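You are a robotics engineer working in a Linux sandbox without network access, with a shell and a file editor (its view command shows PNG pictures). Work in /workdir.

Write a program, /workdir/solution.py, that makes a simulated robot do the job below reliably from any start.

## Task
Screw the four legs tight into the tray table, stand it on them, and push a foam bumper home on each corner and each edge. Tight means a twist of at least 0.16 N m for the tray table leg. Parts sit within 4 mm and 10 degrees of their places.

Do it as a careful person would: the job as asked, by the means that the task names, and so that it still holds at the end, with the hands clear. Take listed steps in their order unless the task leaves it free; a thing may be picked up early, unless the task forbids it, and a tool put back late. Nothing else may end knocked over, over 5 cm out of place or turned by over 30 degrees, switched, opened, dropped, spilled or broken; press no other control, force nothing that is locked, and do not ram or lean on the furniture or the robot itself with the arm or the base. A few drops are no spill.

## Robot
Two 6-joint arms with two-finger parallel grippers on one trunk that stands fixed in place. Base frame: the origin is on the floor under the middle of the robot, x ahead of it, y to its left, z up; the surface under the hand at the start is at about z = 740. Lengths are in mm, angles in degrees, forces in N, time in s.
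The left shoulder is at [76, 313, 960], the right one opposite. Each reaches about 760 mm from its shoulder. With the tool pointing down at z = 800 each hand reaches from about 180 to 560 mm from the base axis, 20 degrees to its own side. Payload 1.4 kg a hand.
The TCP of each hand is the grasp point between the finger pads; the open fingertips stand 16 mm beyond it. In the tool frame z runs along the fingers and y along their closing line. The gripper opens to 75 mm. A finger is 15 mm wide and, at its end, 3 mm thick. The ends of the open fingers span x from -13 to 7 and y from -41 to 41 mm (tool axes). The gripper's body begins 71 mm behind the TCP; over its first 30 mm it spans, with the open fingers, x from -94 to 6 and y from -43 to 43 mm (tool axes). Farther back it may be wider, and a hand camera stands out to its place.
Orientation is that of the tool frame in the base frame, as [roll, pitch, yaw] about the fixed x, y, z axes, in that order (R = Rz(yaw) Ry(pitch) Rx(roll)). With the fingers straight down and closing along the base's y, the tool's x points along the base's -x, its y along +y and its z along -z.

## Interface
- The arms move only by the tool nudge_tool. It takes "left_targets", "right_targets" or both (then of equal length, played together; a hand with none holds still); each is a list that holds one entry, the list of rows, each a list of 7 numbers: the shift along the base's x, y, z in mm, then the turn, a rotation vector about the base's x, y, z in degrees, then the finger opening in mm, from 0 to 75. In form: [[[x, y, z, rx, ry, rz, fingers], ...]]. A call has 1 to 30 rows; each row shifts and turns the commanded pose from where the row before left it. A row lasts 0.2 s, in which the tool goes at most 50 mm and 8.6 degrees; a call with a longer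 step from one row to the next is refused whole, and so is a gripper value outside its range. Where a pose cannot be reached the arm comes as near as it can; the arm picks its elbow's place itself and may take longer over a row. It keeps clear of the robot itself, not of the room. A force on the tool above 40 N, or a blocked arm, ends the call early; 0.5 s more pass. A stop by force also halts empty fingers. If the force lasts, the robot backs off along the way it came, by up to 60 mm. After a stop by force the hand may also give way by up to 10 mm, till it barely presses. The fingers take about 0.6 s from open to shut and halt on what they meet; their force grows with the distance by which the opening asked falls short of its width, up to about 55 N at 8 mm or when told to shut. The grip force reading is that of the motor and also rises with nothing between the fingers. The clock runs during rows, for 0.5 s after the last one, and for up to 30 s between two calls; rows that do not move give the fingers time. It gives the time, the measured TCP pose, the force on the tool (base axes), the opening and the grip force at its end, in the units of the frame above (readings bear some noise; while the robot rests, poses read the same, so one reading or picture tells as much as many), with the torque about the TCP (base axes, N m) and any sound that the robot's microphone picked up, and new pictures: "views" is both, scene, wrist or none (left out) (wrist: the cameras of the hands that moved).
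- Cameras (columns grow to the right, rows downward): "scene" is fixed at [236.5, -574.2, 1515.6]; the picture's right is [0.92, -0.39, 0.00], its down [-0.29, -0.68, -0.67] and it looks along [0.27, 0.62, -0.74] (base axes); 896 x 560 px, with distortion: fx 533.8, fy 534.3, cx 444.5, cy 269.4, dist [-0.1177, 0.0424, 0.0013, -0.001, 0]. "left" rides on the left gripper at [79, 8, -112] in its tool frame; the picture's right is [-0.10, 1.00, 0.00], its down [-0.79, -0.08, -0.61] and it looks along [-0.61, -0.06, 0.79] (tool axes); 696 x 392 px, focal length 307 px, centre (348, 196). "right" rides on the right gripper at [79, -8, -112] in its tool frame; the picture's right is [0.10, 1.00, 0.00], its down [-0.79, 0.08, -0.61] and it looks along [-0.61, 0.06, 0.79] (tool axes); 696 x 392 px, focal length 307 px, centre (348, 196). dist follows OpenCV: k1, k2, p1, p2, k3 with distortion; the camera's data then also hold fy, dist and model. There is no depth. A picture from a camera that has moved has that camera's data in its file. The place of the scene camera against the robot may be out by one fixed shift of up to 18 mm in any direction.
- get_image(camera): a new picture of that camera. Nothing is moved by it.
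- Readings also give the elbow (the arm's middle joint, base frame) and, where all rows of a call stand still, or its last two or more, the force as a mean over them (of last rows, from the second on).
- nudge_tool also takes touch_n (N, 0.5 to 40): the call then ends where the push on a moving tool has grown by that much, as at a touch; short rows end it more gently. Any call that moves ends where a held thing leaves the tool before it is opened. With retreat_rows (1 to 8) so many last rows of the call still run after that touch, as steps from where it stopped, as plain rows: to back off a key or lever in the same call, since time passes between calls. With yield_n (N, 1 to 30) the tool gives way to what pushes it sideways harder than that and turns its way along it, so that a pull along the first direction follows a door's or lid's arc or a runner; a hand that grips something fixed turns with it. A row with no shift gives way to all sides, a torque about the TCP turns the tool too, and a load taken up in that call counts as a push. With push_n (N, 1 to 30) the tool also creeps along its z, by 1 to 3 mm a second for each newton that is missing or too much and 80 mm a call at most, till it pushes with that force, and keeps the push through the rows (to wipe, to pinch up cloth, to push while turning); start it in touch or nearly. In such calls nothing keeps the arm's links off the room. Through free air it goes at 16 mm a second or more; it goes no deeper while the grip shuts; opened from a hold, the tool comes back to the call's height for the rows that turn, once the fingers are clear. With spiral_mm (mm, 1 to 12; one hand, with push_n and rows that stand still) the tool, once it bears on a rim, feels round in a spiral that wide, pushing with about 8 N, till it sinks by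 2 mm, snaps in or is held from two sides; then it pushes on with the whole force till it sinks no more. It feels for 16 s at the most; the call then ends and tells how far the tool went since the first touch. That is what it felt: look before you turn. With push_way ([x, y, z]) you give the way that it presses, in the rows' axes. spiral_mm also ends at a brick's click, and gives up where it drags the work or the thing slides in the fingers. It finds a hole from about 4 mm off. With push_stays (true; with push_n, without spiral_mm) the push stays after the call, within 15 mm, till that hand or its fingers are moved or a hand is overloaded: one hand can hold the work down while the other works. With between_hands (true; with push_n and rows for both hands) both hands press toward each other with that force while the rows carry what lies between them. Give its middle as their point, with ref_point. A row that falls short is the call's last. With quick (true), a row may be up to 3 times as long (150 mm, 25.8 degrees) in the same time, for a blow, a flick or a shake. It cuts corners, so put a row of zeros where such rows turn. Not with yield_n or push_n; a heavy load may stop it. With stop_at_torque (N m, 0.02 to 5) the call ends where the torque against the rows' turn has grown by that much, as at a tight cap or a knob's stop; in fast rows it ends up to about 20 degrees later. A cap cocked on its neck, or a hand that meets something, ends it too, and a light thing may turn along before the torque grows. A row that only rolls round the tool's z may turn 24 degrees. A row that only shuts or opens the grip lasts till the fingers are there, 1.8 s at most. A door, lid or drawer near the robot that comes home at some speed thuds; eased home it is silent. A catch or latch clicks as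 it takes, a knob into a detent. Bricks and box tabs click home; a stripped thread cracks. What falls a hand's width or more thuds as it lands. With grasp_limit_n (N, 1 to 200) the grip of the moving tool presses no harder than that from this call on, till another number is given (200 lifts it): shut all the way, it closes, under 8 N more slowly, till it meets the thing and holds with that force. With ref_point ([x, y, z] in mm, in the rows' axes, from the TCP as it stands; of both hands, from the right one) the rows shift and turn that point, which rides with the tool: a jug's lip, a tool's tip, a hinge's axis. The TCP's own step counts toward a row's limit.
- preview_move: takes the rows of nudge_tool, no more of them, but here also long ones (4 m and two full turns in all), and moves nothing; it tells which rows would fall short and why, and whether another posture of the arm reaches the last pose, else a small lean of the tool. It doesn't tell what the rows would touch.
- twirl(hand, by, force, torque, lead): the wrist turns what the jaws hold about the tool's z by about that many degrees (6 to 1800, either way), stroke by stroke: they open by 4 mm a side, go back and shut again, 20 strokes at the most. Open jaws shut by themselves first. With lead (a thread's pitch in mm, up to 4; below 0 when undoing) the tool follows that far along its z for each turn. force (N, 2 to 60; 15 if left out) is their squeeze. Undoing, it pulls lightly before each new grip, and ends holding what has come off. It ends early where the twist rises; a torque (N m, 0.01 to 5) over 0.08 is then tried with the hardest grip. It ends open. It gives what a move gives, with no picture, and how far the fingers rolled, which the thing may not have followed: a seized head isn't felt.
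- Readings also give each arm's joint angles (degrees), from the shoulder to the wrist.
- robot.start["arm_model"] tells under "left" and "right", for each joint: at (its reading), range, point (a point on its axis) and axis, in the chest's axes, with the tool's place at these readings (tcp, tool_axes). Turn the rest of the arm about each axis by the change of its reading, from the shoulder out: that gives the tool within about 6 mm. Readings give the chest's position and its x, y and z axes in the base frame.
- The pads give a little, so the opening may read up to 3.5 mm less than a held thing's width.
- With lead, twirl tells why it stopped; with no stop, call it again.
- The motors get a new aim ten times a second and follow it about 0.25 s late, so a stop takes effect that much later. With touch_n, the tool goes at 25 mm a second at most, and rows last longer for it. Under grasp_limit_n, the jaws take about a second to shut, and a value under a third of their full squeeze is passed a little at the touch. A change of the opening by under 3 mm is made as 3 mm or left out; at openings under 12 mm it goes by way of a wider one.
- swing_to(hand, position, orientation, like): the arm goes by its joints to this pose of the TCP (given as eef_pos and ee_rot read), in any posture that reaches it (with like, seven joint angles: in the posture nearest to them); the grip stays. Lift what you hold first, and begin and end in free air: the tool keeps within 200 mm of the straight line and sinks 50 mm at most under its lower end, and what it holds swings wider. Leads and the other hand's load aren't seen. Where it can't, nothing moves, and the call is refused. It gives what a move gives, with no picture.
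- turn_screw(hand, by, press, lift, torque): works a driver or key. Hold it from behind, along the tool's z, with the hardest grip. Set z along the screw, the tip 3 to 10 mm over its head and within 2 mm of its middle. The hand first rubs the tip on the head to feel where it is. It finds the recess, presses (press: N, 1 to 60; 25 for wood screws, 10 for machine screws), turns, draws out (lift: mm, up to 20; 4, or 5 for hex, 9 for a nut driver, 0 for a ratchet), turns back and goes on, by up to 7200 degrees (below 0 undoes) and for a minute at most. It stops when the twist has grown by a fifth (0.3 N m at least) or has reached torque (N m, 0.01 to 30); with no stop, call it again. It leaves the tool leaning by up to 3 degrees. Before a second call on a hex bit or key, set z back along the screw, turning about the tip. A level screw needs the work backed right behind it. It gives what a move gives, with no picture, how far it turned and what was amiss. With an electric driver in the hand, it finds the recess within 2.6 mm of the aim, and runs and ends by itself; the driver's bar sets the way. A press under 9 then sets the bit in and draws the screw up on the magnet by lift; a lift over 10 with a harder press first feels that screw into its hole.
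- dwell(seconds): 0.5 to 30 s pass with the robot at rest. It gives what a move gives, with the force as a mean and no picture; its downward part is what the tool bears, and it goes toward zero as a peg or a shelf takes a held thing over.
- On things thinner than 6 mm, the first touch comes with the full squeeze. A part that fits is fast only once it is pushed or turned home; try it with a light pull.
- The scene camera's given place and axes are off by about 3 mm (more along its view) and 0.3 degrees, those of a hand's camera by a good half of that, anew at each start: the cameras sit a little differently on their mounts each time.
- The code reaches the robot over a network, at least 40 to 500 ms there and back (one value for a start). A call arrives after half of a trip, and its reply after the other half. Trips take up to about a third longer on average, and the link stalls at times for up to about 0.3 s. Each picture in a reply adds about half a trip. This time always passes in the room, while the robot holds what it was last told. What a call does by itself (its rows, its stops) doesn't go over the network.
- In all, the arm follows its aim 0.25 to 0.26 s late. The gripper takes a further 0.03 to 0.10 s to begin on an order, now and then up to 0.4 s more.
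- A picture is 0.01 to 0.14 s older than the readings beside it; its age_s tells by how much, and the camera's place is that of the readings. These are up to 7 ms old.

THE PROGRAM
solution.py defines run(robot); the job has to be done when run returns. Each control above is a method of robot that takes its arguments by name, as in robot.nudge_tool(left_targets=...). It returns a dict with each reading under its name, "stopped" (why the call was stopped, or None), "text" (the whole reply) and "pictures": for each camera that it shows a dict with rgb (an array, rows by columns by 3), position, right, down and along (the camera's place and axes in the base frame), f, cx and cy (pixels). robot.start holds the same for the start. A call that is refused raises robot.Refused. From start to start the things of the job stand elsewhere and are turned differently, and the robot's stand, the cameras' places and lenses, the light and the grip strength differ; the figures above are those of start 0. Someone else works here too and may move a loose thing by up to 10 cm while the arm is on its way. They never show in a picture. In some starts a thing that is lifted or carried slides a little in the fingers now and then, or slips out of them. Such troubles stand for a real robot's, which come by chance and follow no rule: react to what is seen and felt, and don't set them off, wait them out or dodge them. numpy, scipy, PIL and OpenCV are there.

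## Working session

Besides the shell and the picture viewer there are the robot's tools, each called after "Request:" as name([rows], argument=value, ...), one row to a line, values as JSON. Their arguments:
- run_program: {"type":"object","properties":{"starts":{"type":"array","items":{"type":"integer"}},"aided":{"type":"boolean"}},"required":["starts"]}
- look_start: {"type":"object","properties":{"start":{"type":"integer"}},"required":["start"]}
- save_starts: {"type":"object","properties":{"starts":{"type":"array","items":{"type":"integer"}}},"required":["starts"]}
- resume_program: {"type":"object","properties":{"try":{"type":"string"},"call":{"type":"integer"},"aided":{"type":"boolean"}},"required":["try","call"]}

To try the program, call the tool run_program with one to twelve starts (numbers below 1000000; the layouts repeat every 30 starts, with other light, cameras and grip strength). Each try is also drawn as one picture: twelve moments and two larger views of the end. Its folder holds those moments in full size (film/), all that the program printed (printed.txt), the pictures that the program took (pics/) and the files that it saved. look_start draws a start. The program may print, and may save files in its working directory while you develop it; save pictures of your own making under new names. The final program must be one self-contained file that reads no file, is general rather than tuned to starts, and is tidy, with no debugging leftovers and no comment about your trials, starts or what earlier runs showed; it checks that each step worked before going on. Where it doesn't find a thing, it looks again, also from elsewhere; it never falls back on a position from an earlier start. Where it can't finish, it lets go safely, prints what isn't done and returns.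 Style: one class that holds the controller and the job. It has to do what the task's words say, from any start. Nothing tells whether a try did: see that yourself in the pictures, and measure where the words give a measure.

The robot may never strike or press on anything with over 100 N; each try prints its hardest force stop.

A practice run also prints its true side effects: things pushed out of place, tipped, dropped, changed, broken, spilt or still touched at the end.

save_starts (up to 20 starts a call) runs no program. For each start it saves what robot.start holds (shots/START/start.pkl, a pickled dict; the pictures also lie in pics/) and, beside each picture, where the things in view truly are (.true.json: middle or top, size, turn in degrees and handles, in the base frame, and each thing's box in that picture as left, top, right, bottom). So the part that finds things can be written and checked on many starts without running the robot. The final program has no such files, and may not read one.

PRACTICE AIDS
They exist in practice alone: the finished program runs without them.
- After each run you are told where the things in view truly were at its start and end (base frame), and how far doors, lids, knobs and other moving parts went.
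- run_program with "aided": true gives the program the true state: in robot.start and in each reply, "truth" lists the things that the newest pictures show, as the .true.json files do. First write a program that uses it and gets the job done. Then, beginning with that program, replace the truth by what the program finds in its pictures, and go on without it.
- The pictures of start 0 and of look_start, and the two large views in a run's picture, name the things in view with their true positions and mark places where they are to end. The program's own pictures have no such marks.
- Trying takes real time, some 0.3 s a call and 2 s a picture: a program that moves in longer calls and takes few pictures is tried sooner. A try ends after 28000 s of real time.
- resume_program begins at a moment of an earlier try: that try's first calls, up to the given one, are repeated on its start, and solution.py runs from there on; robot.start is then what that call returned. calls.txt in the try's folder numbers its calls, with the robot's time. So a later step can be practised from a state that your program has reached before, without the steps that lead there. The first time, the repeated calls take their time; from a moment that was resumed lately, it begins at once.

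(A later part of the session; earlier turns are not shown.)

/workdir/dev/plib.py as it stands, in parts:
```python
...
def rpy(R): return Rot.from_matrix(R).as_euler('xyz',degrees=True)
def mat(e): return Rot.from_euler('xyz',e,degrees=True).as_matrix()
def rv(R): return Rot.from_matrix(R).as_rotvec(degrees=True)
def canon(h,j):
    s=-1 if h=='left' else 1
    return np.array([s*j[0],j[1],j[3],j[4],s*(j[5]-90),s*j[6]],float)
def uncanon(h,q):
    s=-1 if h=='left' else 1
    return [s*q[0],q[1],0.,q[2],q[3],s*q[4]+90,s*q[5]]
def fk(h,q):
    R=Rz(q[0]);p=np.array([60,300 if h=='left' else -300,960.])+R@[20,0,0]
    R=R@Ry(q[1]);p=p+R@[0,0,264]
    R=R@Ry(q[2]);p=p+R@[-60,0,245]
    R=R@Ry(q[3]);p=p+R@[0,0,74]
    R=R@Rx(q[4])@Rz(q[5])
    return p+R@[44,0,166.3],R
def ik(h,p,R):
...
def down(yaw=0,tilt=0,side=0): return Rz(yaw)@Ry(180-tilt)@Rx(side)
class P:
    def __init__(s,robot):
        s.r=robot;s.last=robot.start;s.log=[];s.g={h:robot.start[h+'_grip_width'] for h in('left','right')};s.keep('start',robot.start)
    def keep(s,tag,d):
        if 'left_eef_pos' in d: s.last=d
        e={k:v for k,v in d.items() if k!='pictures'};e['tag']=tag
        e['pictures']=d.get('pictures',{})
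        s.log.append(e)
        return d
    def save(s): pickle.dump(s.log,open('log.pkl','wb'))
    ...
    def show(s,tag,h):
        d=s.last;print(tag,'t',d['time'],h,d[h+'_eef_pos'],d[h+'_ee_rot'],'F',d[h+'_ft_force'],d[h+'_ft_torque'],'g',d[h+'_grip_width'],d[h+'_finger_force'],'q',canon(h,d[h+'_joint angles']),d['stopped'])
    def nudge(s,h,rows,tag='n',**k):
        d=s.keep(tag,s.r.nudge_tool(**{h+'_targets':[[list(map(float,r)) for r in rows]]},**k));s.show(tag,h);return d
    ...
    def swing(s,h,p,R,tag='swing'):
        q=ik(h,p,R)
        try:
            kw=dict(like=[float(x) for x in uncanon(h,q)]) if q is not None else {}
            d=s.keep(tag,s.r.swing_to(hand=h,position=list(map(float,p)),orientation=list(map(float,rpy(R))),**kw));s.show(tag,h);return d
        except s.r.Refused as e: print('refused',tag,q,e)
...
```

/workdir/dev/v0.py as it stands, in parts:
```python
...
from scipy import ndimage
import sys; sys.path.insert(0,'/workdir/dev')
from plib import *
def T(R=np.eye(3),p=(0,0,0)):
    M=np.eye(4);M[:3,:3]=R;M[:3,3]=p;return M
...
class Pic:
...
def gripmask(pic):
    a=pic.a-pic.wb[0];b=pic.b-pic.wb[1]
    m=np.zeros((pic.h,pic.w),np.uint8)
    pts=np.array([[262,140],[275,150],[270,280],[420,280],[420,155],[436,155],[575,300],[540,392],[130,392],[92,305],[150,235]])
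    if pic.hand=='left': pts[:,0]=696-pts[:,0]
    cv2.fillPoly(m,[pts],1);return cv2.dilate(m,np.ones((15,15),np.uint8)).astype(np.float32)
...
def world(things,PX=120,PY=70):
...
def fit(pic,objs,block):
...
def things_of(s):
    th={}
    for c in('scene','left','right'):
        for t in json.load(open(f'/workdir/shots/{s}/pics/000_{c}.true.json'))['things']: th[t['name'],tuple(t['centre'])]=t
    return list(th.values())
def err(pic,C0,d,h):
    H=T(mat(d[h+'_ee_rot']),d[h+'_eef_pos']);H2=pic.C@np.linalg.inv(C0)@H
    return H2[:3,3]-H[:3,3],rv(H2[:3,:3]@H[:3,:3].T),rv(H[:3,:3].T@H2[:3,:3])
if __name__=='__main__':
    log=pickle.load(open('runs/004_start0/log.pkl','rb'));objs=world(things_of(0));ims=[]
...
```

View /workdir/pics/a.png

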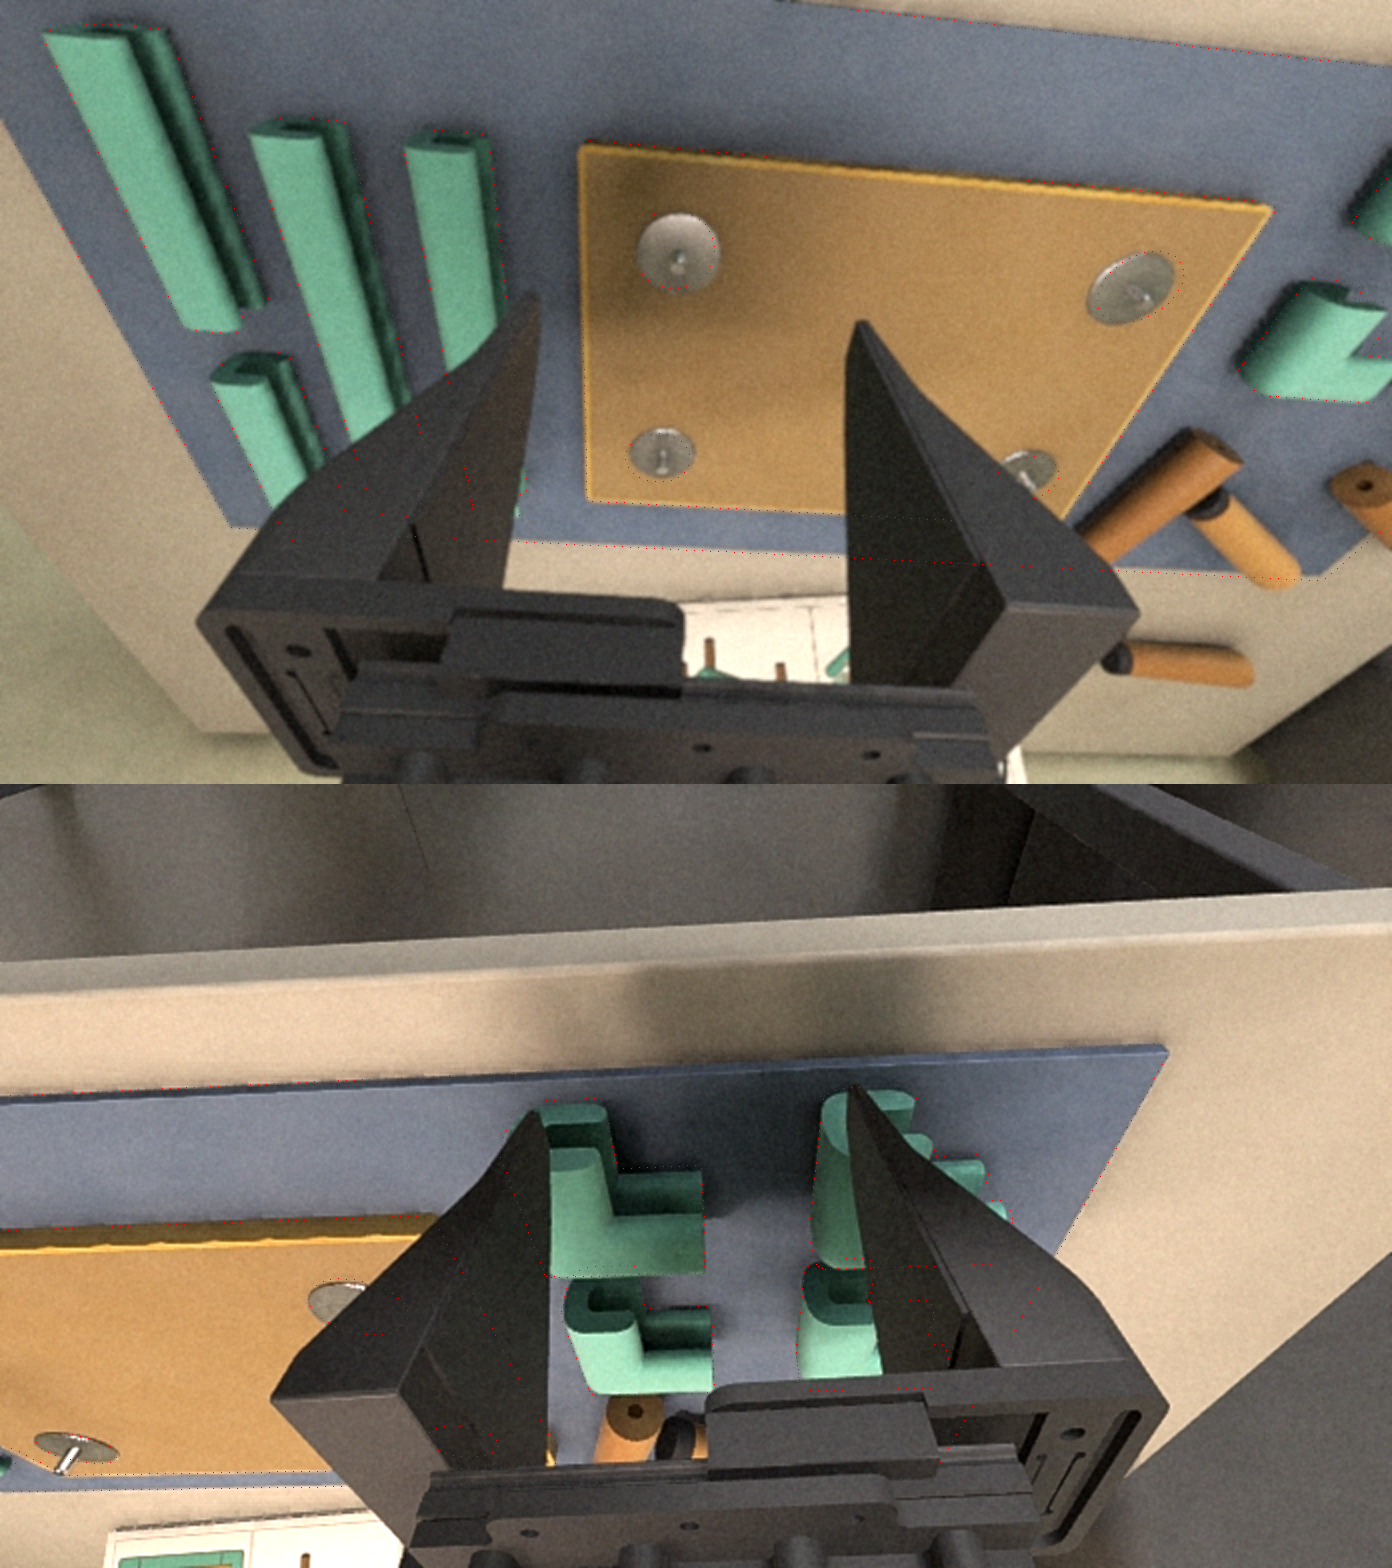

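```bash
cd /workdir; cat > dev/v1.py <<'E'
from v0 import *
for s in range(30):
    d=pickle.load(open(f'shots/{s}/start.pkl','rb'));objs=world(things_of(s));o=str(s)
    for h in('left','right'):
        pic=Pic(d['pictures'][h]);pic.hand=h;C0=pic.C.copy()
        res=fit(pic,objs,gripmask(pic));e=err(pic,C0,d,h)
        o+=f" | {res[0]} {res[1]:.2f} {e[0]} {e[1]}".ljust(55)
    print(o)
H=T(mat(d[h+'_ee_rot']),d[h+'_eef_pos']);np.set_printoptions(precision=4);print(np.linalg.inv(H)@C0)
E
python3 dev/v1.py
```

```text
0 | 473 0.39 [-2.7 -4.1 -7. ] [-1.9 -1.   1.6]           | 745 0.53 [-1.6 -1.8 -2. ] [ 0.2  1.1 -0.7]          
1 | 413 0.40 [ 3.8  5.4 -5.7] [-1.7 -3.6 -2. ]           | 760 0.42 [ 0.1  0.3 -0.9] [-1.6 -2.1  0.7]          
2 | 602 0.43 [ 0.2  7.2 -2.2] [ 1.4 -0.5 -1.7]           | 667 0.41 [-2.8 -3.4  1.7] [ 1.3  2.  -0.1]          
3 | 445 0.58 [ 1.  -1.  -7.3] [-1.3  1.2  0.8]           | 802 0.46 [-5.   1.7  3.4] [ 0.8 -2.3 -3.4]          
4 | 918 0.67 [-0.8  3.4  0.5] [-0.7  0.   1.6]           | 799 0.32 [-3.1 -4.1 -1.9] [-1.4  0.1 -0.7]          
5 | 434 0.40 [-4.3 -0.9 -3. ] [ 0.1 -2.1  2.9]           | 793 0.49 [-1.  -2.   1.7] [-1.1 -1.2  2.7]          
6 | 569 0.40 [-3.   3.7 -4. ] [0.4 0.1 3.6]              | 682 0.32 [-0.4  5.2 -3.6] [ 0.8 -1.6  2.2]          
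7 | 629 0.52 [ 0.3  3.5 -3.5] [ 2.3 -1.7 -2.3]           | 705 0.57 [ 1.9 -8.8 -4.9] [-3.6  1.3 -0.2]          
8 | 648 0.53 [-4.1 -1.6 -1.3] [-0.7 -2.5  2.2]           | 752 0.38 [-3.8 10.7  1.1] [ 3.9 -1.9 -1. ]          
9 | 421 0.37 [-1.4 -4.8 -6.6] [-1.2  1.  -1.8]           | 803 0.46 [-1.7 -1.2  2.9] [-0.5 -0.4  1.7]          
10 | 574 0.43 [-4.9  2.1  0.4] [-0.3 -3.4 -2.2]           | 764 0.35 [  2.5 -10.3  -4.2] [-0.8  3.5  4.1]       
11 | 802 0.63 [-6.1 -1.   1.3] [-2.  -1.6  2.1]           | 802 0.46 [ 1.7 -1.4 -1.9] [-1.8 -1.8  5.6]          
12 | 867 0.79 [-1.6  9.3 -1.7] [-1.   5.5 -1.2]           | 710 0.46 [-0.8 -0.  -2.2] [ 0.8 -0.1 -0.5]          
13 | 718 0.40 [-4.3  7.3  1.2] [ 2.  -0.1 -1. ]           | 763 0.39 [-1.7 -6.3 -0.3] [-1.3  2.8  0.4]          
14 | 712 0.45 [-5.5  3.1  2. ] [-0.4 -0.8  3.7]           | 710 0.40 [-0.8 -3.8 -3.6] [-1.  -0.6  0. ]          
15 | 464 0.54 [ 0.9  2.4 -7.1] [-0.9 -1.4  1.8]           | 771 0.51 [-1.7 -3.  -1.9] [-1.2  0.4  0.6]          
16 | 529 0.43 [-4.  -1.  -6.4] [ 0.8  3.7 -0. ]           | 818 0.40 [-0.6 -4.3  0.3] [0.4 6.8 0. ]             
17 | 446 0.55 [-0.8  4.  -3.7] [ 0.1 -0.2 -0.4]           | 832 0.36 [-6.3  7.2 -2.5] [ 2.8 -2.  -4.3]          
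18 | 823 0.41 [-2.7  5.8 -1.1] [-2.7  2.  -1.6]           | 787 0.59 [ 0.9 -8.9 -2. ] [-1.9  1.2  0.2]          
19 | 367 0.47 [ 2.2  0.5 -5.7] [-1.1 -1.2 -4. ]           | 817 0.44 [-1.5  4.7  1.6] [ 1.7 -1.2  2.4]          
20 | 566 0.48 [-4.2  3.4 -0.7] [-0.4  0.  -0.3]           | 749 0.23 [ 2.5 -7.7  0. ] [-4.2  0.6  2. ]          
21 | 569 0.36 [-5.5  7.4 -1.6] [ 1.1  1.2 -5. ]           | 611 0.30 [-2.7  2.2 -0.1] [ 1.  -1.6 -1.1]          
22 | 671 0.51 [ 2.  16.  -3.5] [3.8 4.5 0.5]              | 770 0.40 [-1.3 -3.5 -2.9] [0.5 1.3 2.4]             
23 | 544 0.40 [-0.3  3.9 -3. ] [-0.5  0.6  2.5]           | 727 0.51 [ 0.6  7.1 -0.4] [ 1.8 -2.3  3.5]          
24 | 402 0.44 [ 2.9 -4.8 -6.3] [-1.5  1.1 -2.3]           | 794 0.56 [-0.3 -2.7 -0.5] [-0.9 -0.4  2.3]          
25 | 935 0.66 [-2.8  3.7  1.7] [1.2 0.4 1.6]              | 652 0.32 [-1.7 -4.1 -1.5] [-1.6 -0.3 -2.2]          
26 | 359 0.38 [ 1.4  6.1 -4.5] [-0.2  0.3 -0. ]           | 783 0.43 [-3.4  3.5 -0.9] [ 0.3 -2.8 -1. ]          
27 | 812 0.78 [-3.5  3.  -0.9] [ 1.9 -1.  -3.2]           | 798 0.46 [-2.2  1.8  1.7] [-1.7 -2.1  0.2]          
28 | 389 0.21 [-4.1  2.9 -1.7] [-2.1 -0.6  2.7]           | 841 0.46 [-3.2  4.1  0.6] [ 0.4 -0.9 -0.6]          
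29 | 528 0.72 [-2.7  5.   0.3] [ 0.9  2.2 -3.9]           | 705 0.46 [  2.5 -10.3   0.2] [-3.8  1.5  0. ]       
[[   0.0964   -0.7877   -0.6085   78.2543]
 [   0.9953    0.0765    0.0587   -7.5251]
 [   0.0003   -0.6113    0.7914 -112.7113]
 [   0.        0.        0.        1.    ]]
```

```bash
cd /workdir; cat >> dev/plib.py <<'E'
LO=np.array([-145,-86,16,-87,-86,-116.]);HI=np.array([145,116,173,87,86,116.])
def okq(q,m=0): return q is not None and (q>LO+m).all() and (q<HI-m).all()
class Q(P):
    def __init__(s,robot):
        super().__init__(robot);s.qc={h:s.q(h) for h in('left','right')}
    def q(s,h): return canon(h,s.last[h+'_joint angles'])
    def sync(s,h,q=None):
        q=s.q(h) if q is None else q;s.swing(h,*fk(h,q));s.qc[h]=q;s.log[-1]['qc']={k:v.copy() for k,v in s.qc.items()}
    def rows(s,h,qs):
        rows=[];p0,R0=fk(h,s.qc[h])
        for q in qs:
            p,R=fk(h,q);rows.append([*(p-p0),*rv(R@R0.T),s.g[h]]);p0,R0=p,R
        s.qc[h]=np.array(qs[-1]);return rows
    def goq(s,h,q,g=None,step=35,n=None,hold=0,**k):
        if g is not None: s.g[h]=g
        q0=s.qc[h]
        for n in ([n] if n else range(1,31)):
            qs=[q0+(q-q0)*(i+1)/n for i in range(n)];rows=np.array(s.rows(h,qs));s.qc[h]=q0
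            if np.linalg.norm(rows[:,:3],axis=1).max()<step and np.linalg.norm(rows[:,3:6],axis=1).max()<8: break
        d=s.keep('goq',s.r.nudge_tool(**{h+'_targets':[[list(map(float,r)) for r in s.rows(h,qs+[q]*hold)]]},**k));s.log[-1]['qc']={k:v.copy() for k,v in s.qc.items()};s.log[-1]['hand']=h
        if d['stopped']: print('STOP',d['stopped'])
        return d
E
cat > dev/p2.py <<'E'
def run(robot):
    s=Q(robot);rng=np.random.default_rng(1)
    tr=[t for t in robot.start['truth'] if 'board' in t['name']][0]['centre']
    for h in('left','right'):
        sg=1 if h=='left' else -1
        s.sync(h,ik(h,(230,sg*430,980),down(0,0)))
    for h in('left','right'):
        sg=1 if h=='left' else -1
        k=0
        while k<45:
            p=np.array([rng.uniform(250,520),sg*rng.uniform(-60,450),rng.uniform(870,1020)])
            R=Rot.from_rotvec(np.r_[rng.normal(0,25,2),0],degrees=True).as_matrix()@down(rng.uniform(-130,130));q=ik(h,p,R)
            if not okq(q,3): continue
            c=p+R@[79,0,-112];a=R@[-.45,0,.89];hit=c+a*(746-c[2])/a[2]
            if a[2]>-.6 or abs(hit[0]-tr[0])>120 or abs(hit[1]-tr[1])>280 or c[0]<170: continue
            if min(fk(h,s.qc[h]+(q-s.qc[h])*t)[0][2] for t in np.linspace(0,1,12))<850 or max(fk(h,s.qc[h]+(q-s.qc[h])*t)[0][0] for t in np.linspace(0,1,12))>540 or min(fk(h,s.qc[h]+(q-s.qc[h])*t)[0][0] for t in np.linspace(0,1,12))<240: continue
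            s.goq(h,q,g=0,views='wrist');k+=1
            if k%5==0:
                s.goq(h,q+rng.choice([-3,3],6),n=3);s.goq(h,q,n=3,views='wrist')
        q=ik(h,(330,sg*250,900),down(0,0));s.goq(h,q)
        for j in range(6):
            for dlt in [.4]*6+[-.4]*12+[.4]*6:
                qq=s.qc[h].copy();qq[j]+=dlt;s.goq(h,qq,n=1)
            if h=='right': break
        for g in (75,50,25,0): s.goq(h,ik(h,(400,sg*250,1050),down(0,40)),g=g,hold=3,views='wrist')
        s.goq(h,ik(h,(230,sg*430,980),down(0,0)))
    t=[t for t in robot.start['truth'] if 'top' in t['name']][0]['centre']
    h='left';p=np.array([t[0]-60,t[1],800.]);s.goq(h,ik(h,p+[0,0,100],down(-30,0)))
    for z in list(range(790,700,-6))+list(range(700,800,12)):
        p[2]=z;d=s.goq(h,ik(h,p,down(-30,0)),hold=2,step=20);print(z,s.qc[h]-s.q(h));s.show('press',h)
        if d['stopped']: print(d['text']);break
    s.nudge(h,[[0,0,20,0,0,0,0]]*4)
    s.save()
E
cat dev/plib.py dev/p2.py > solution.py
```

```text
(no output)
```

Request:
run_program(starts=[16,22], aided=true)

```text
start 16: the simulator could not run this start; take another

start 22: the simulator could not run this start; take another
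```

```bash
cd /workdir; ls runs; cat runs/*_start16/printed.txt | cut -c1-220 | head -70
```

```text
002_start1
004_start0
005_start16
005_start22
swing t 0.9 left [235.6, 434.0, 983.2] [178.6, 0.9, -177.9] F [-0.4, 1.1, 2.0] [0.03, -0.01, 0.04] g 75.1 0.0 q [ 31.2  -4.4 108.   75.   -0.8  29. ] None
swing t 2.2 right [230.5, -427.1, 981.5] [179.5, -0.8, 177.9] F [1.1, 0.0, 0.9] [0.02, 0.03, -0.02] g 75.1 0.1 q [-31.   -4.  108.2  76.6   0.  -28.9] None
```

```bash
cd /workdir; ls runs/005_start16 runs/005_start22; ps aux | head -20
cat > dev/mock.py <<'E'
import sys,pickle,json,numpy as np,time,os,signal
sys.path.insert(0,'/workdir/dev')
from plib import fk,ik,canon,uncanon,mat,rpy,Rot
class Mock:
    class Refused(Exception): pass
    def __init__(s,n):
        s.start=pickle.load(open(f'/workdir/shots/{n}/start.pkl','rb'));th={}
        for c in('scene','left','right'):
            for t in json.load(open(f'/workdir/shots/{n}/pics/000_{c}.true.json'))['things']: th[t['name'],tuple(t['centre'])]=t
        s.start['truth']=list(th.values());s.d=dict(s.start);s.n=0
        s.P={h:(np.array(s.d[h+'_eef_pos']),mat(s.d[h+'_ee_rot'])) for h in('left','right')}
    def rep(s,pics=False):
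        s.n+=1;d=dict(s.d);d['time']=s.n
        for h,(p,R) in s.P.items():
            q=ik(h,p,R);d[h+'_eef_pos']=list(p);d[h+'_ee_rot']=list(rpy(R));d[h+'_mean force']=[0,0,0]
            if q is not None: d[h+'_joint angles']=uncanon(h,q)
        if not pics: d['pictures']={}
        return d
    def nudge_tool(s,views=None,**k):
        for h in('left','right'):
            for r in k.get(h+'_targets',[[]])[0]:
                assert np.linalg.norm(r[:3])<=50 and np.linalg.norm(r[3:6])<=8.6 and 0<=r[6]<=75,r
                p,R=s.P[h];s.P[h]=(p+r[:3],Rot.from_rotvec(r[3:6],degrees=True).as_matrix()@R);s.d[h+'_grip_width']=r[6]
            assert len(k.get(h+'_targets',[[]])[0])<=30
        return s.rep(views)
    def swing_to(s,hand,position,orientation,like=None): s.P[hand]=(np.array(position),mat(orientation));return s.rep()
    def get_image(s,camera): return dict(stopped=None,text='',truth=s.start['truth'],pictures={camera:s.start['pictures'][camera]})
    def __getattr__(s,n): return lambda **k:s.rep()
if __name__=='__main__':
    os.makedirs('/tmp/mock',exist_ok=True);os.chdir('/tmp/mock');g={'__name__':'sol'};exec(open('/workdir/solution.py').read(),g)
    for n in sys.argv[1:]: m=Mock(int(n));t=time.time();g['run'](m);print('MOCK DONE calls',m.n,'cpu',time.time()-t)
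E
cat > dev/guard.py <<'E'
import signal as _signal
def _watchdog(seconds):
    def _stop(*a): raise SystemExit('watchdog')
    try:
        _signal.signal(_signal.SIGVTALRM,_stop);_signal.setitimer(_signal.ITIMER_VIRTUAL,seconds,5)
    except Exception as e: print('no watchdog',e)
E
python3 - <<'E'
s=open('/workdir/dev/p2.py').read()
s=s.replace("        while k<45:\n","        for _ in range(4000):\n            if k>=36: break\n").replace("for t in np.linspace(0,1,12))<240","for t in np.linspace(0,1,12))<215").replace("    s=Q(robot);","    _watchdog(200);s=Q(robot);")
open('/workdir/dev/p2.py','w').write(s)
E
cat dev/guard.py dev/plib.py dev/p2.py > solution.py; timeout 100 python3 dev/mock.py 16 22 | grep -E "MOCK|Err"
```

```text
runs/005_start16:
pics
printed.txt
solution.py

runs/005_start22:
pics
printed.txt
solution.py
USER       PID %CPU %MEM    VSZ   RSS TTY      STAT START   TIME COMMAND
root         1  0.1  0.3  64704 12632 ?        S<Ll Dec29   0:56 /process_api --firecracker-init --addr 0.0.0.0:2024 --max-ws-buffer-size 32768 --block-local-connections --log-vsock-port 5002 --control-vsock-port 5001 --listen-vsock-port 2024 --tcp-readiness-only --auth-required
root         2  0.0  0.0      0     0 ?        S    Dec29   0:00 [kthreadd]
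root         3  0.0  0.0      0     0 ?        S    Dec29   0:00 [pool_workqueue_release]
root         4  0.0  0.0      0     0 ?        I<   Dec29   0:00 [kworker/R-rcu_gp]
root         5  0.0  0.0      0     0 ?        I<   Dec29   0:00 [kworker/R-sync_wq]
root         6  0.0  0.0      0     0 ?        I<   Dec29   0:00 [kworker/R-kvfree_rcu_reclaim]
root         7  0.0  0.0      0     0 ?        I<   Dec29   0:00 [kworker/R-slub_flushwq]
root         8  0.0  0.0      0     0 ?        I<   Dec29   0:00 [kworker/R-netns]
root        10  0.0  0.0      0     0 ?        I<   Dec29   0:00 [kworker/0:0H-kblockd]
root        12  0.0  0.0      0     0 ?        I    Dec29   0:00 [kworker/u8:0-ext4-rsv-conversion]
root        13  0.0  0.0      0     0 ?        I<   Dec29   0:00 [kworker/R-mm_percpu_wq]
root        14  0.0  0.0      0     0 ?        S    Dec29   0:00 [ksoftirqd/0]
root        15  0.0  0.0      0     0 ?        I    Dec29   0:01 [rcu_preempt]
root        16  0.0  0.0      0     0 ?        S    Dec29   0:00 [rcu_exp_par_gp_kthread_worker/0]
root        17  0.0  0.0      0     0 ?        S    Dec29   0:00 [rcu_exp_gp_kthread_worker]
root        18  0.0  0.0      0     0 ?        S    Dec29   0:00 [migration/0]
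root        19  0.0  0.0      0     0 ?        I<   Dec29   0:00 [kworker/R-vmap_drain]
root        20  0.0  0.0      0     0 ?        I<   Dec29   0:00 [kworker/R-vmap_drain_helpers]
root        21  0.0  0.0      0     0 ?        S    Dec29   0:00 [cpuhp/0]
MOCK DONE calls 308 cpu 1.2849690914154053
MOCK DONE calls 308 cpu 1.4481911659240723
```

Request:
run_program(starts=[16,22], aided=true)

```text
start 16: the program ran to its end; ended at 447 s after 308 calls; force stops 0; side effects: none; picture: runs/006_start16/film.png
truly, at the start (base frame, mm): tray table top middle [360.0, -90.0, 760.0], turned -90.0 degrees; tray table leg middle [626.0, 155.0, 756.0], turned 143.0 degrees; tray table leg middle [551.0, 20.0, 759.0], turned 24.0 degrees; tray table leg middle [574.0, -80.0, 757.0], turned 32.0 degrees; tray table leg middle [605.0, 79.0, 779.0], turned -38.0 degrees; corner bumper middle [321.0, 144.0, 762.0], turned 45.0 degrees; corner bumper middle [321.0, 244.0, 762.0], turned 45.0 degrees; corner bumper middle [231.0, 144.0, 762.0], turned 45.0 degrees; corner bumper middle [231.0, 244.0, 762.0], turned 45.0 degrees; long edge bumper middle [360.0, -311.0, 762.0], turned 0.0 degrees; short edge bumper middle [280.0, -436.0, 762.0], turned 0.0 degrees; long edge bumper middle [360.0, -373.0, 762.0], turned 0.0 degrees; short edge bumper middle [440.0, -436.0, 762.0], turned 0.0 degrees; work board middle [360.0, -90.0, 743.0], turned -90.0 degrees
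truly, at the end (base frame, mm): tray table top middle [360.0, -90.0, 760.0], turned -90.0 degrees; tray table leg middle [626.0, 155.0, 756.0], turned 143.0 degrees; tray table leg middle [551.0, 20.0, 759.0], turned 24.0 degrees; tray table leg middle [574.0, -80.0, 757.0], turned 32.0 degrees; tray table leg middle [605.0, 79.0, 779.0], turned -38.0 degrees; corner bumper middle [321.0, 144.0, 762.0], turned 45.0 degrees; corner bumper middle [231.0, 144.0, 762.0], turned 45.0 degrees; corner bumper middle [231.0, 244.0, 762.0], turned 45.0 degrees; long edge bumper middle [360.0, -311.0, 762.0], turned 0.0 degrees; short edge bumper middle [280.0, -436.0, 762.0], turned 0.0 degrees; long edge bumper middle [360.0, -373.0, 762.0], turned 0.0 degrees; short edge bumper middle [440.0, -436.0, 762.0], turned 0.0 degrees; work board middle [360.0, -90.0, 743.0], turned -90.0 degrees; tray table leaflet middle [719.0, -122.0, 873.0], turned -96.0 degrees
.3  5.2  2.7 -8.8 -0.8 -0.3]
press t 432.9 left [294.9, -90.7, 773.6] [-179.6, -1.1, 149.4] F [-2.2, 1.0, 16.8] [0.07, -0.08, 0.0] g 0.0 44.8 q [-56.3  63.1  56.   61.8   0.8 -25.7] None
712 [ 0.3  5.9  2.7 -9.5 -0.8 -0.3]
press t 434.1 left [294.7, -90.8, 773.0] [-179.6, -1.1, 149.4] F [-0.5, -0.4, 20.4] [0.08, -0.1, -0.04] g 0.0 43.7 q [-56.3  63.1  56.   61.8   0.8 -25.7] None
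706 [  0.3   6.6   2.7 -10.1  -0.8  -0.3]
press t 435.2 left [294.7, -91.0, 772.5] [-179.6, -1.1, 149.4] F [-0.5, 0.3, 23.0] [0.08, -0.12, -0.02] g 0.0 43.7 q [-56.3  63.2  55.9  61.7   0.8 -25.7] None
700 [  0.3   7.4   2.5 -10.6  -0.8  -0.3]
press t 436.4 left [294.9, -90.8, 772.3] [-179.6, -1.2, 149.4] F [-2.5, 2.1, 23.4] [0.04, -0.1, 0.01] g 0.0 43.8 q [-56.3  63.2  56.   61.6   0.8 -25.7] None
712 [ 0.3  5.8  2.7 -9.4 -0.8 -0.3]
press t 437.6 left [295.0, -90.7, 772.9] [-179.6, -1.1, 149.4] F [-0.5, 0.6, 21.0] [0.04, -0.07, -0.02] g 0.0 43.8 q [-56.3  63.2  56.   61.7   0.8 -25.7] None
724 [ 0.3  4.6  2.7 -8.  -0.9 -0.3]
press t 438.8 left [295.2, -90.7, 773.8] [-179.6, -1.1, 149.4] F [-1.8, 1.4, 18.1] [0.04, -0.14, 0.01] g 0.0 43.8 q [-56.3  63.   56.   61.8   0.9 -25.7] None
736 [ 0.3  3.3  2.5 -6.6 -0.9 -0.3]
press t 440.0 left [295.2, -90.8, 774.8] [-179.6, -1.1, 149.4] F [0.4, -0.1, 14.6] [0.03, -0.06, 0.01] g 0.0 43.9 q [-56.3  62.9  56.   61.9   0.9 -25.7] None
748 [ 0.2  2.1  2.2 -5.1 -0.9 -0.3]
press t 441.2 left [295.2, -90.5, 775.8] [-179.6, -1.1, 149.4] F [0.3, -0.1, 9.9] [-0.01, -0.09, -0.04] g 0.0 44.4 q [-56.2  62.8  56.   62.    0.9 -25.7] None
760 [ 0.2  1.   1.7 -3.5 -0.9 -0.3]
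press t 442.3 left [295.3, -90.7, 776.6] [-179.6, -1.1, 149.4] F [0.7, -1.0, 7.5] [0.04, -0.01, -0.03] g 0.0 43.6 q [-56.2  62.7  56.   62.1   0.9 -25.7] None
772 [ 0.2  0.   1.  -1.8 -0.9 -0.4]
press t 443.5 left [295.7, -90.3, 777.7] [-179.6, -1.1, 149.4] F [-1.0, -1.6, 3.5] [0.02, 0.01, 0.0] g 0.0 43.8 q [-56.2  62.6  56.   62.2   0.9 -25.6] None
784 [ 0.2 -0.8  0.1 -0.3 -0.9 -0.4]
press t 444.7 left [295.3, -89.6, 778.7] [-179.6, -1.2, 149.4] F [1.1, -2.2, 0.7] [0.02, 0.02, -0.03] g 0.0 43.4 q [-56.2  62.5  56.   62.5   0.9 -25.6] None
796 [ 0.2 -1.5 -1.1  0.6 -0.9 -0.4]
press t 445.9 left [292.7, -85.6, 780.5] [179.9, -2.1, 149.4] F [-0.6, 0.6, -1.1] [-0.04, 0.04, -0.01] g 0.0 44.0 q [-56.2  62.3  56.1  63.6   0.9 -25.6] None
n t 447.3 left [299.4, -94.0, 864.5] [-179.1, -0.2, 149.4] F [-0.6, 0.6, -0.6] [-0.04, 0.02, -0.02] g 0.0 43.9 q [-56.1  59.5  41.8  78.5   0.9 -25.5] None

start 22: the program ran to its end; ended at 566 s after 308 calls; force stops 0; side effects: none; picture: runs/006_start22/film.png
truly, at the start (base frame, mm): tray table top middle [360.0, 10.0, 760.0], turned -90.0 degrees; tray table leg middle [498.0, 287.0, 761.0], turned 95.0 degrees; tray table leg middle [468.0, 377.0, 761.0], turned -96.0 degrees; tray table leg middle [446.0, 215.0, 811.0], turned 16.0 degrees; tray table leg middle [507.0, 191.0, 762.0], turned -177.0 degrees; corner bumper middle [321.0, 244.0, 762.0], turned 45.0 degrees; corner bumper middle [321.0, 344.0, 762.0], turned 45.0 degrees; corner bumper middle [231.0, 244.0, 762.0], turned 45.0 degrees; corner bumper middle [231.0, 344.0, 762.0], turned 45.0 degrees; long edge bumper middle [360.0, -211.0, 762.0], turned 0.0 degrees; short edge bumper middle [280.0, -336.0, 762.0], turned 0.0 degrees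; long edge bumper middle [360.0, -273.0, 762.0], turned 0.0 degrees; short edge bumper middle [440.0, -336.0, 762.0], turned 0.0 degrees; work board middle [360.0, 10.0, 743.0], turned -90.0 degrees; tray table leaflet middle [710.0, 101.0, 873.0], turned -87.0 degrees
truly, at the end (base frame, mm): tray table top middle [360.0, 10.0, 760.0], turned -90.0 degrees; tray table leg middle [498.0, 287.0, 761.0], turned 95.0 degrees; tray table leg middle [468.0, 377.0, 761.0], turned -96.0 degrees; tray table leg middle [446.0, 215.0, 811.0], turned 15.0 degrees; tray table leg middle [507.0, 191.0, 762.0], turned -177.0 degrees; corner bumper middle [321.0, 244.0, 762.0], turned 45.0 degrees; corner bumper middle [321.0, 344.0, 762.0], turned 45.0 degrees; corner bumper middle [231.0, 244.0, 762.0], turned 45.0 degrees; corner bumper middle [231.0, 344.0, 762.0], turned 45.0 degrees; long edge bumper middle [360.0, -211.0, 762.0], turned 0.0 degrees; short edge bumper middle [280.0, -336.0, 762.0], turned 0.0 degrees; long edge bumper middle [360.0, -273.0, 762.0], turned 0.0 degrees; short edge bumper middle [440.0, -336.0, 762.0], turned 0.0 degrees; work board middle [360.0, 10.0, 743.0], turned -90.0 degrees; tray table leaflet middle [710.0, 101.0, 873.0], turned -87.0 degrees
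 43.1   0.2 -18.3] None
718 [ 0.2  6.7  2.  -7.8 -0.2  0. ]
press t 548.1 left [302.7, 4.2, 771.7] [-179.5, 0.8, 149.8] F [-1.4, 1.5, 23.7] [0.0, -0.09, -0.03] g 0.0 43.1 q [-48.5  45.   90.9  43.1   0.2 -18.3] None
712 [ 0.2  7.2  2.6 -9.2 -0.2  0. ]
press t 549.6 left [302.7, 3.6, 770.8] [-179.6, 0.5, 149.8] F [-0.9, 1.5, 26.7] [0.06, -0.09, -0.02] g 0.0 43.1 q [-48.5  45.4  90.3  43.7   0.2 -18.3] None
706 [  0.2   7.8   2.8 -10.3  -0.3   0. ]
press t 551.1 left [302.4, 3.6, 770.3] [-179.7, 0.2, 149.8] F [-1.2, 1.4, 28.6] [0.02, -0.1, -0.03] g 0.0 42.9 q [-48.5  45.7  90.   44.    0.3 -18.3] None
700 [  0.2   8.3   2.9 -11.2  -0.3   0. ]
press t 552.5 left [302.0, 4.3, 768.0] [-179.7, -0.1, 149.8] F [-0.7, 2.4, 31.1] [0.07, -0.11, 0.02] g 0.0 42.8 q [-48.5  46.1  89.9  44.    0.3 -18.3] None
712 [ 0.2  6.9  3.  -9.6 -0.3  0. ]
press t 554.1 left [302.9, 3.9, 770.8] [-179.6, 0.2, 149.8] F [-0.7, 1.0, 27.8] [0.06, -0.05, -0.01] g 0.0 43.0 q [-48.5  45.7  89.9  44.1   0.3 -18.3] None
724 [ 0.1  5.3  3.1 -8.1 -0.3  0. ]
press t 555.6 left [303.1, 3.8, 772.2] [-179.6, 0.2, 149.9] F [1.3, -0.5, 22.0] [0.07, -0.04, -0.01] g 0.0 43.6 q [-48.4  45.6  89.8  44.3   0.3 -18.3] None
736 [ 0.2  3.9  2.8 -6.2 -0.3  0. ]
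press t 557.1 left [302.8, 3.5, 773.0] [-179.5, 0.4, 149.8] F [1.6, -2.1, 17.4] [0.06, -0.05, -0.05] g 0.0 43.1 q [-48.5  45.3  90.   44.2   0.3 -18.3] None
748 [ 0.2  2.6  2.4 -4.4 -0.3  0. ]
press t 558.5 left [302.7, 3.7, 774.5] [-179.5, 0.5, 149.8] F [1.8, -2.8, 13.7] [0.06, -0.01, 0.0] g 0.0 43.3 q [-48.5  45.   90.2  44.2   0.3 -18.3] None
760 [ 0.1  1.2  2.  -2.6 -0.3 -0.1]
press t 560.0 left [303.1, 3.8, 775.3] [-179.5, 0.6, 149.8] F [1.3, -2.9, 9.7] [0.0, 0.01, -0.01] g 0.0 43.3 q [-48.4  44.9  90.2  44.3   0.3 -18.2] None
772 [ 0.1 -0.1  1.5 -0.9 -0.3 -0.1]
press t 561.5 left [302.8, 4.3, 776.6] [-179.5, 0.4, 149.8] F [2.3, -2.4, 3.5] [0.02, -0.04, 0.01] g 0.0 42.8 q [-48.4  44.7  90.2  44.6   0.3 -18.2] None
784 [ 0.1 -1.4  0.9  0.9 -0.3 -0.1]
press t 563.0 left [302.2, 4.6, 777.9] [-179.6, 0.3, 149.8] F [1.7, -2.5, 0.7] [-0.08, -0.02, -0.04] g 0.0 43.2 q [-48.4  44.6  90.2  44.8   0.3 -18.2] None
796 [ 0.1 -1.8  0.2  0.8 -0.3 -0.1]
press t 564.5 left [298.0, 10.1, 784.6] [-180.0, -1.0, 149.8] F [1.8, -1.4, -1.3] [-0.01, -0.02, 0.01] g 0.0 42.9 q [-48.4  43.7  90.2  47.    0.3 -18.2] None
n t 566.1 left [298.9, 8.9, 861.4] [-179.9, -0.9, 149.7] F [0.8, -0.3, -1.2] [-0.02, -0.01, -0.02] g 0.0 43.5 q [-48.4  37.   82.7  61.    0.3 -18. ] None
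```

```bash
cd /workdir; ls runs; cat runs/006_start16/printed.txt | cut -c1-220 | head -70
```

```text
002_start1
004_start0
005_start16
005_start22
006_start16
006_start22
swing t 0.9 left [235.6, 434.0, 983.2] [178.6, 0.9, -177.9] F [-0.4, 1.1, 2.0] [0.03, -0.01, 0.04] g 75.1 0.0 q [ 31.2  -4.4 108.   75.   -0.8  29. ] None
swing t 2.2 right [230.5, -427.1, 981.5] [179.5, -0.8, 177.9] F [1.1, 0.0, 0.9] [0.02, 0.03, -0.02] g 75.1 0.1 q [-31.   -4.  108.2  76.6   0.  -28.9] None
790 [ 0.2 -1.6  0.8 -0.6 -0.8 -0.4]
press t 418.7 left [294.7, -89.1, 781.1] [-179.9, -1.7, 149.4] F [2.7, -3.6, -0.7] [0.0, 0.03, -0.01] g 0.0 44.1 q [-56.2  62.8  54.8  63.8   0.8 -25.6] None
784 [ 0.2 -1.2  0.9 -0.9 -0.8 -0.4]
press t 419.9 left [295.4, -89.7, 778.8] [-179.8, -1.4, 149.4] F [1.6, -3.4, -0.1] [0.01, 0.02, -0.03] g 0.0 43.5 q [-56.2  62.9  55.2  63.1   0.8 -25.6] None
778 [ 0.2 -0.8  1.4 -1.6 -0.8 -0.4]
press t 421.0 left [295.5, -90.2, 778.3] [-179.7, -1.3, 149.4] F [1.4, -3.3, 1.9] [0.05, 0.01, -0.02] g 0.0 43.9 q [-56.2  62.9  55.2  62.9   0.8 -25.6] None
772 [ 0.2 -0.1  1.3 -2.  -0.8 -0.4]
press t 422.2 left [295.4, -90.4, 777.7] [-179.6, -1.1, 149.4] F [2.4, -4.3, 5.6] [0.02, -0.01, -0.01] g 0.0 43.8 q [-56.2  62.7  55.7  62.4   0.8 -25.6] None
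766 [ 0.2  0.5  1.6 -2.8 -0.8 -0.4]
press t 423.4 left [295.1, -90.4, 777.2] [-179.7, -1.1, 149.4] F [0.6, -2.2, 4.1] [0.01, 0.0, -0.03] g 0.0 44.0 q [-56.2  62.7  55.8  62.3   0.8 -25.6] None
760 [ 0.2  0.9  1.9 -3.7 -0.8 -0.4]
press t 424.6 left [295.3, -90.4, 776.7] [-179.6, -1.1, 149.4] F [1.4, -2.7, 7.4] [0.02, -0.01, -0.03] g 0.0 43.3 q [-56.2  62.8  55.8  62.3   0.8 -25.6] None
754 [ 0.2  1.5  2.2 -4.5 -0.8 -0.4]
press t 425.8 left [295.2, -90.4, 776.2] [-179.6, -1.1, 149.4] F [1.0, -2.5, 9.5] [0.02, 0.0, -0.05] g 0.0 43.8 q [-56.2  62.8  55.8  62.2   0.8 -25.6] None
748 [ 0.3  2.1  2.3 -5.2 -0.8 -0.3]
press t 427.0 left [295.2, -90.6, 775.9] [-179.7, -1.1, 149.4] F [-1.3, -0.3, 10.8] [0.0, -0.04, -0.03] g 0.0 44.2 q [-56.3  62.8  55.9  62.1   0.8 -25.7] None
742 [ 0.3  2.6  2.5 -6.  -0.8 -0.3]
press t 428.2 left [295.3, -90.8, 775.6] [-179.6, -1.1, 149.4] F [1.7, -2.9, 13.1] [0.07, -0.09, -0.03] g 0.0 43.8 q [-56.3  62.9  55.9  62.1   0.8 -25.7] None
736 [ 0.3  3.3  2.6 -6.7 -0.8 -0.3]
press t 429.3 left [295.2, -90.6, 775.1] [-179.6, -1.1, 149.4] F [0.9, -1.9, 14.4] [0.05, -0.07, 0.01] g 0.0 44.1 q [-56.3  62.9  55.9  62.    0.8 -25.7] None
730 [ 0.3  3.9  2.7 -7.4 -0.8 -0.3]
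press t 430.5 left [295.1, -90.7, 774.6] [-179.6, -1.1, 149.4] F [-0.3, -1.7, 15.0] [0.07, -0.06, -0.05] g 0.0 43.7 q [-56.3  63.   55.9  61.9   0.8 -25.7] None
724 [ 0.3  4.6  2.7 -8.1 -0.8 -0.3]
press t 431.7 left [294.8, -90.8, 774.1] [-179.6, -1.1, 149.4] F [-0.5, 0.5, 17.0] [0.04, -0.08, -0.02] g 0.0 43.8 q [-56.3  63.   56.   61.9   0.8 -25.7] None
718 [ 0.3  5.2  2.7 -8.8 -0.8 -0.3]
press t 432.9 left [294.9, -90.7, 773.6] [-179.6, -1.1, 149.4] F [-2.2, 1.0, 16.8] [0.07, -0.08, 0.0] g 0.0 44.8 q [-56.3  63.1  56.   61.8   0.8 -25.7] None
712 [ 0.3  5.9  2.7 -9.5 -0.8 -0.3]
press t 434.1 left [294.7, -90.8, 773.0] [-179.6, -1.1, 149.4] F [-0.5, -0.4, 20.4] [0.08, -0.1, -0.04] g 0.0 43.7 q [-56.3  63.1  56.   61.8   0.8 -25.7] None
706 [  0.3   6.6   2.7 -10.1  -0.8  -0.3]
press t 435.2 left [294.7, -91.0, 772.5] [-179.6, -1.1, 149.4] F [-0.5, 0.3, 23.0] [0.08, -0.12, -0.02] g 0.0 43.7 q [-56.3  63.2  55.9  61.7   0.8 -25.7] None
700 [  0.3   7.4   2.5 -10.6  -0.8  -0.3]
press t 436.4 left [294.9, -90.8, 772.3] [-179.6, -1.2, 149.4] F [-2.5, 2.1, 23.4] [0.04, -0.1, 0.01] g 0.0 43.8 q [-56.3  63.2  56.   61.6   0.8 -25.7] None
712 [ 0.3  5.8  2.7 -9.4 -0.8 -0.3]
press t 437.6 left [295.0, -90.7, 772.9] [-179.6, -1.1, 149.4] F [-0.5, 0.6, 21.0] [0.04, -0.07, -0.02] g 0.0 43.8 q [-56.3  63.2  56.   61.7   0.8 -25.7] None
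724 [ 0.3  4.6  2.7 -8.  -0.9 -0.3]
press t 438.8 left [295.2, -90.7, 773.8] [-179.6, -1.1, 149.4] F [-1.8, 1.4, 18.1] [0.04, -0.14, 0.01] g 0.0 43.8 q [-56.3  63.   56.   61.8   0.9 -25.7] None
736 [ 0.3  3.3  2.5 -6.6 -0.9 -0.3]
press t 440.0 left [295.2, -90.8, 774.8] [-179.6, -1.1, 149.4] F [0.4, -0.1, 14.6] [0.03, -0.06, 0.01] g 0.0 43.9 q [-56.3  62.9  56.   61.9   0.9 -25.7] None
748 [ 0.2  2.1  2.2 -5.1 -0.9 -0.3]
press t 441.2 left [295.2, -90.5, 775.8] [-179.6, -1.1, 149.4] F [0.3, -0.1, 9.9] [-0.01, -0.09, -0.04] g 0.0 44.4 q [-56.2  62.8  56.   62.    0.9 -25.7] None
760 [ 0.2  1.   1.7 -3.5 -0.9 -0.3]
press t 442.3 left [295.3, -90.7, 776.6] [-179.6, -1.1, 149.4] F [0.7, -1.0, 7.5] [0.04, -0.01, -0.03] g 0.0 43.6 q [-56.2  62.7  56.   62.1   0.9 -25.7] None
772 [ 0.2  0.   1.  -1.8 -0.9 -0.4]
press t 443.5 left [295.7, -90.3, 777.7] [-179.6, -1.1, 149.4] F [-1.0, -1.6, 3.5] [0.02, 0.01, 0.0] g 0.0 43.8 q [-56.2  62.6  56.   62.2   0.9 -25.6] None
784 [ 0.2 -0.8  0.1 -0.3 -0.9 -0.4]
press t 444.7 left [295.3, -89.6, 778.7] [-179.6, -1.2, 149.4] F [1.1, -2.2, 0.7] [0.02, 0.02, -0.03] g 0.0 43.4 q [-56.2  62.5  56.   62.5   0.9 -25.6] None
796 [ 0.2 -1.5 -1.1  0.6 -0.9 -0.4]
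press t 445.9 left [292.7, -85.6, 780.5] [179.9, -2.1, 149.4] F [-0.6, 0.6, -1.1] [-0.04, 0.04, -0.01] g 0.0 44.0 q [-56.2  62.3  56.1  63.6   0.9 -25.6] None
n t 447.3 left [299.4, -94.0, 864.5] [-179.1, -0.2, 149.4] F [-0.6, 0.6, -0.6] [-0.04, 0.02, -0.02] g 0.0 43.9 q [-56.1  59.5  41.8  78.5   0.9 -25.5] None
```

```bash
cd /workdir; cat > dev/g0.py <<'E'
from v0 import *
log=pickle.load(open('runs/006_start16/log.pkl','rb'))
L=[e for e in log if 'right' in e['pictures']][-4:]
ims=[]
for e in (L[0],L[3]):
    im=cv2.resize(np.clip((e['pictures']['right']['rgb'][120:,60:620,::-1]/255.)**.6*300,0,255).astype(np.uint8),None,fx=3,fy=3,interpolation=cv2.INTER_CUBIC)
    for x in range(100,620,50): im[::4,(x-60)*3+1]=(0,0,255);cv2.putText(im,str(x),((x-60)*3+3,14),0,.5,(0,0,255))
    for y in range(150,392,50): im[(y-120)*3+1,::4]=(0,0,255);cv2.putText(im,str(y),(2,(y-120)*3-3),0,.5,(0,0,255))
    ims.append(im)
cv2.imwrite('pics/a.png',np.vstack(ims))
E
python3 dev/g0.py
```

```text
(no output)
```

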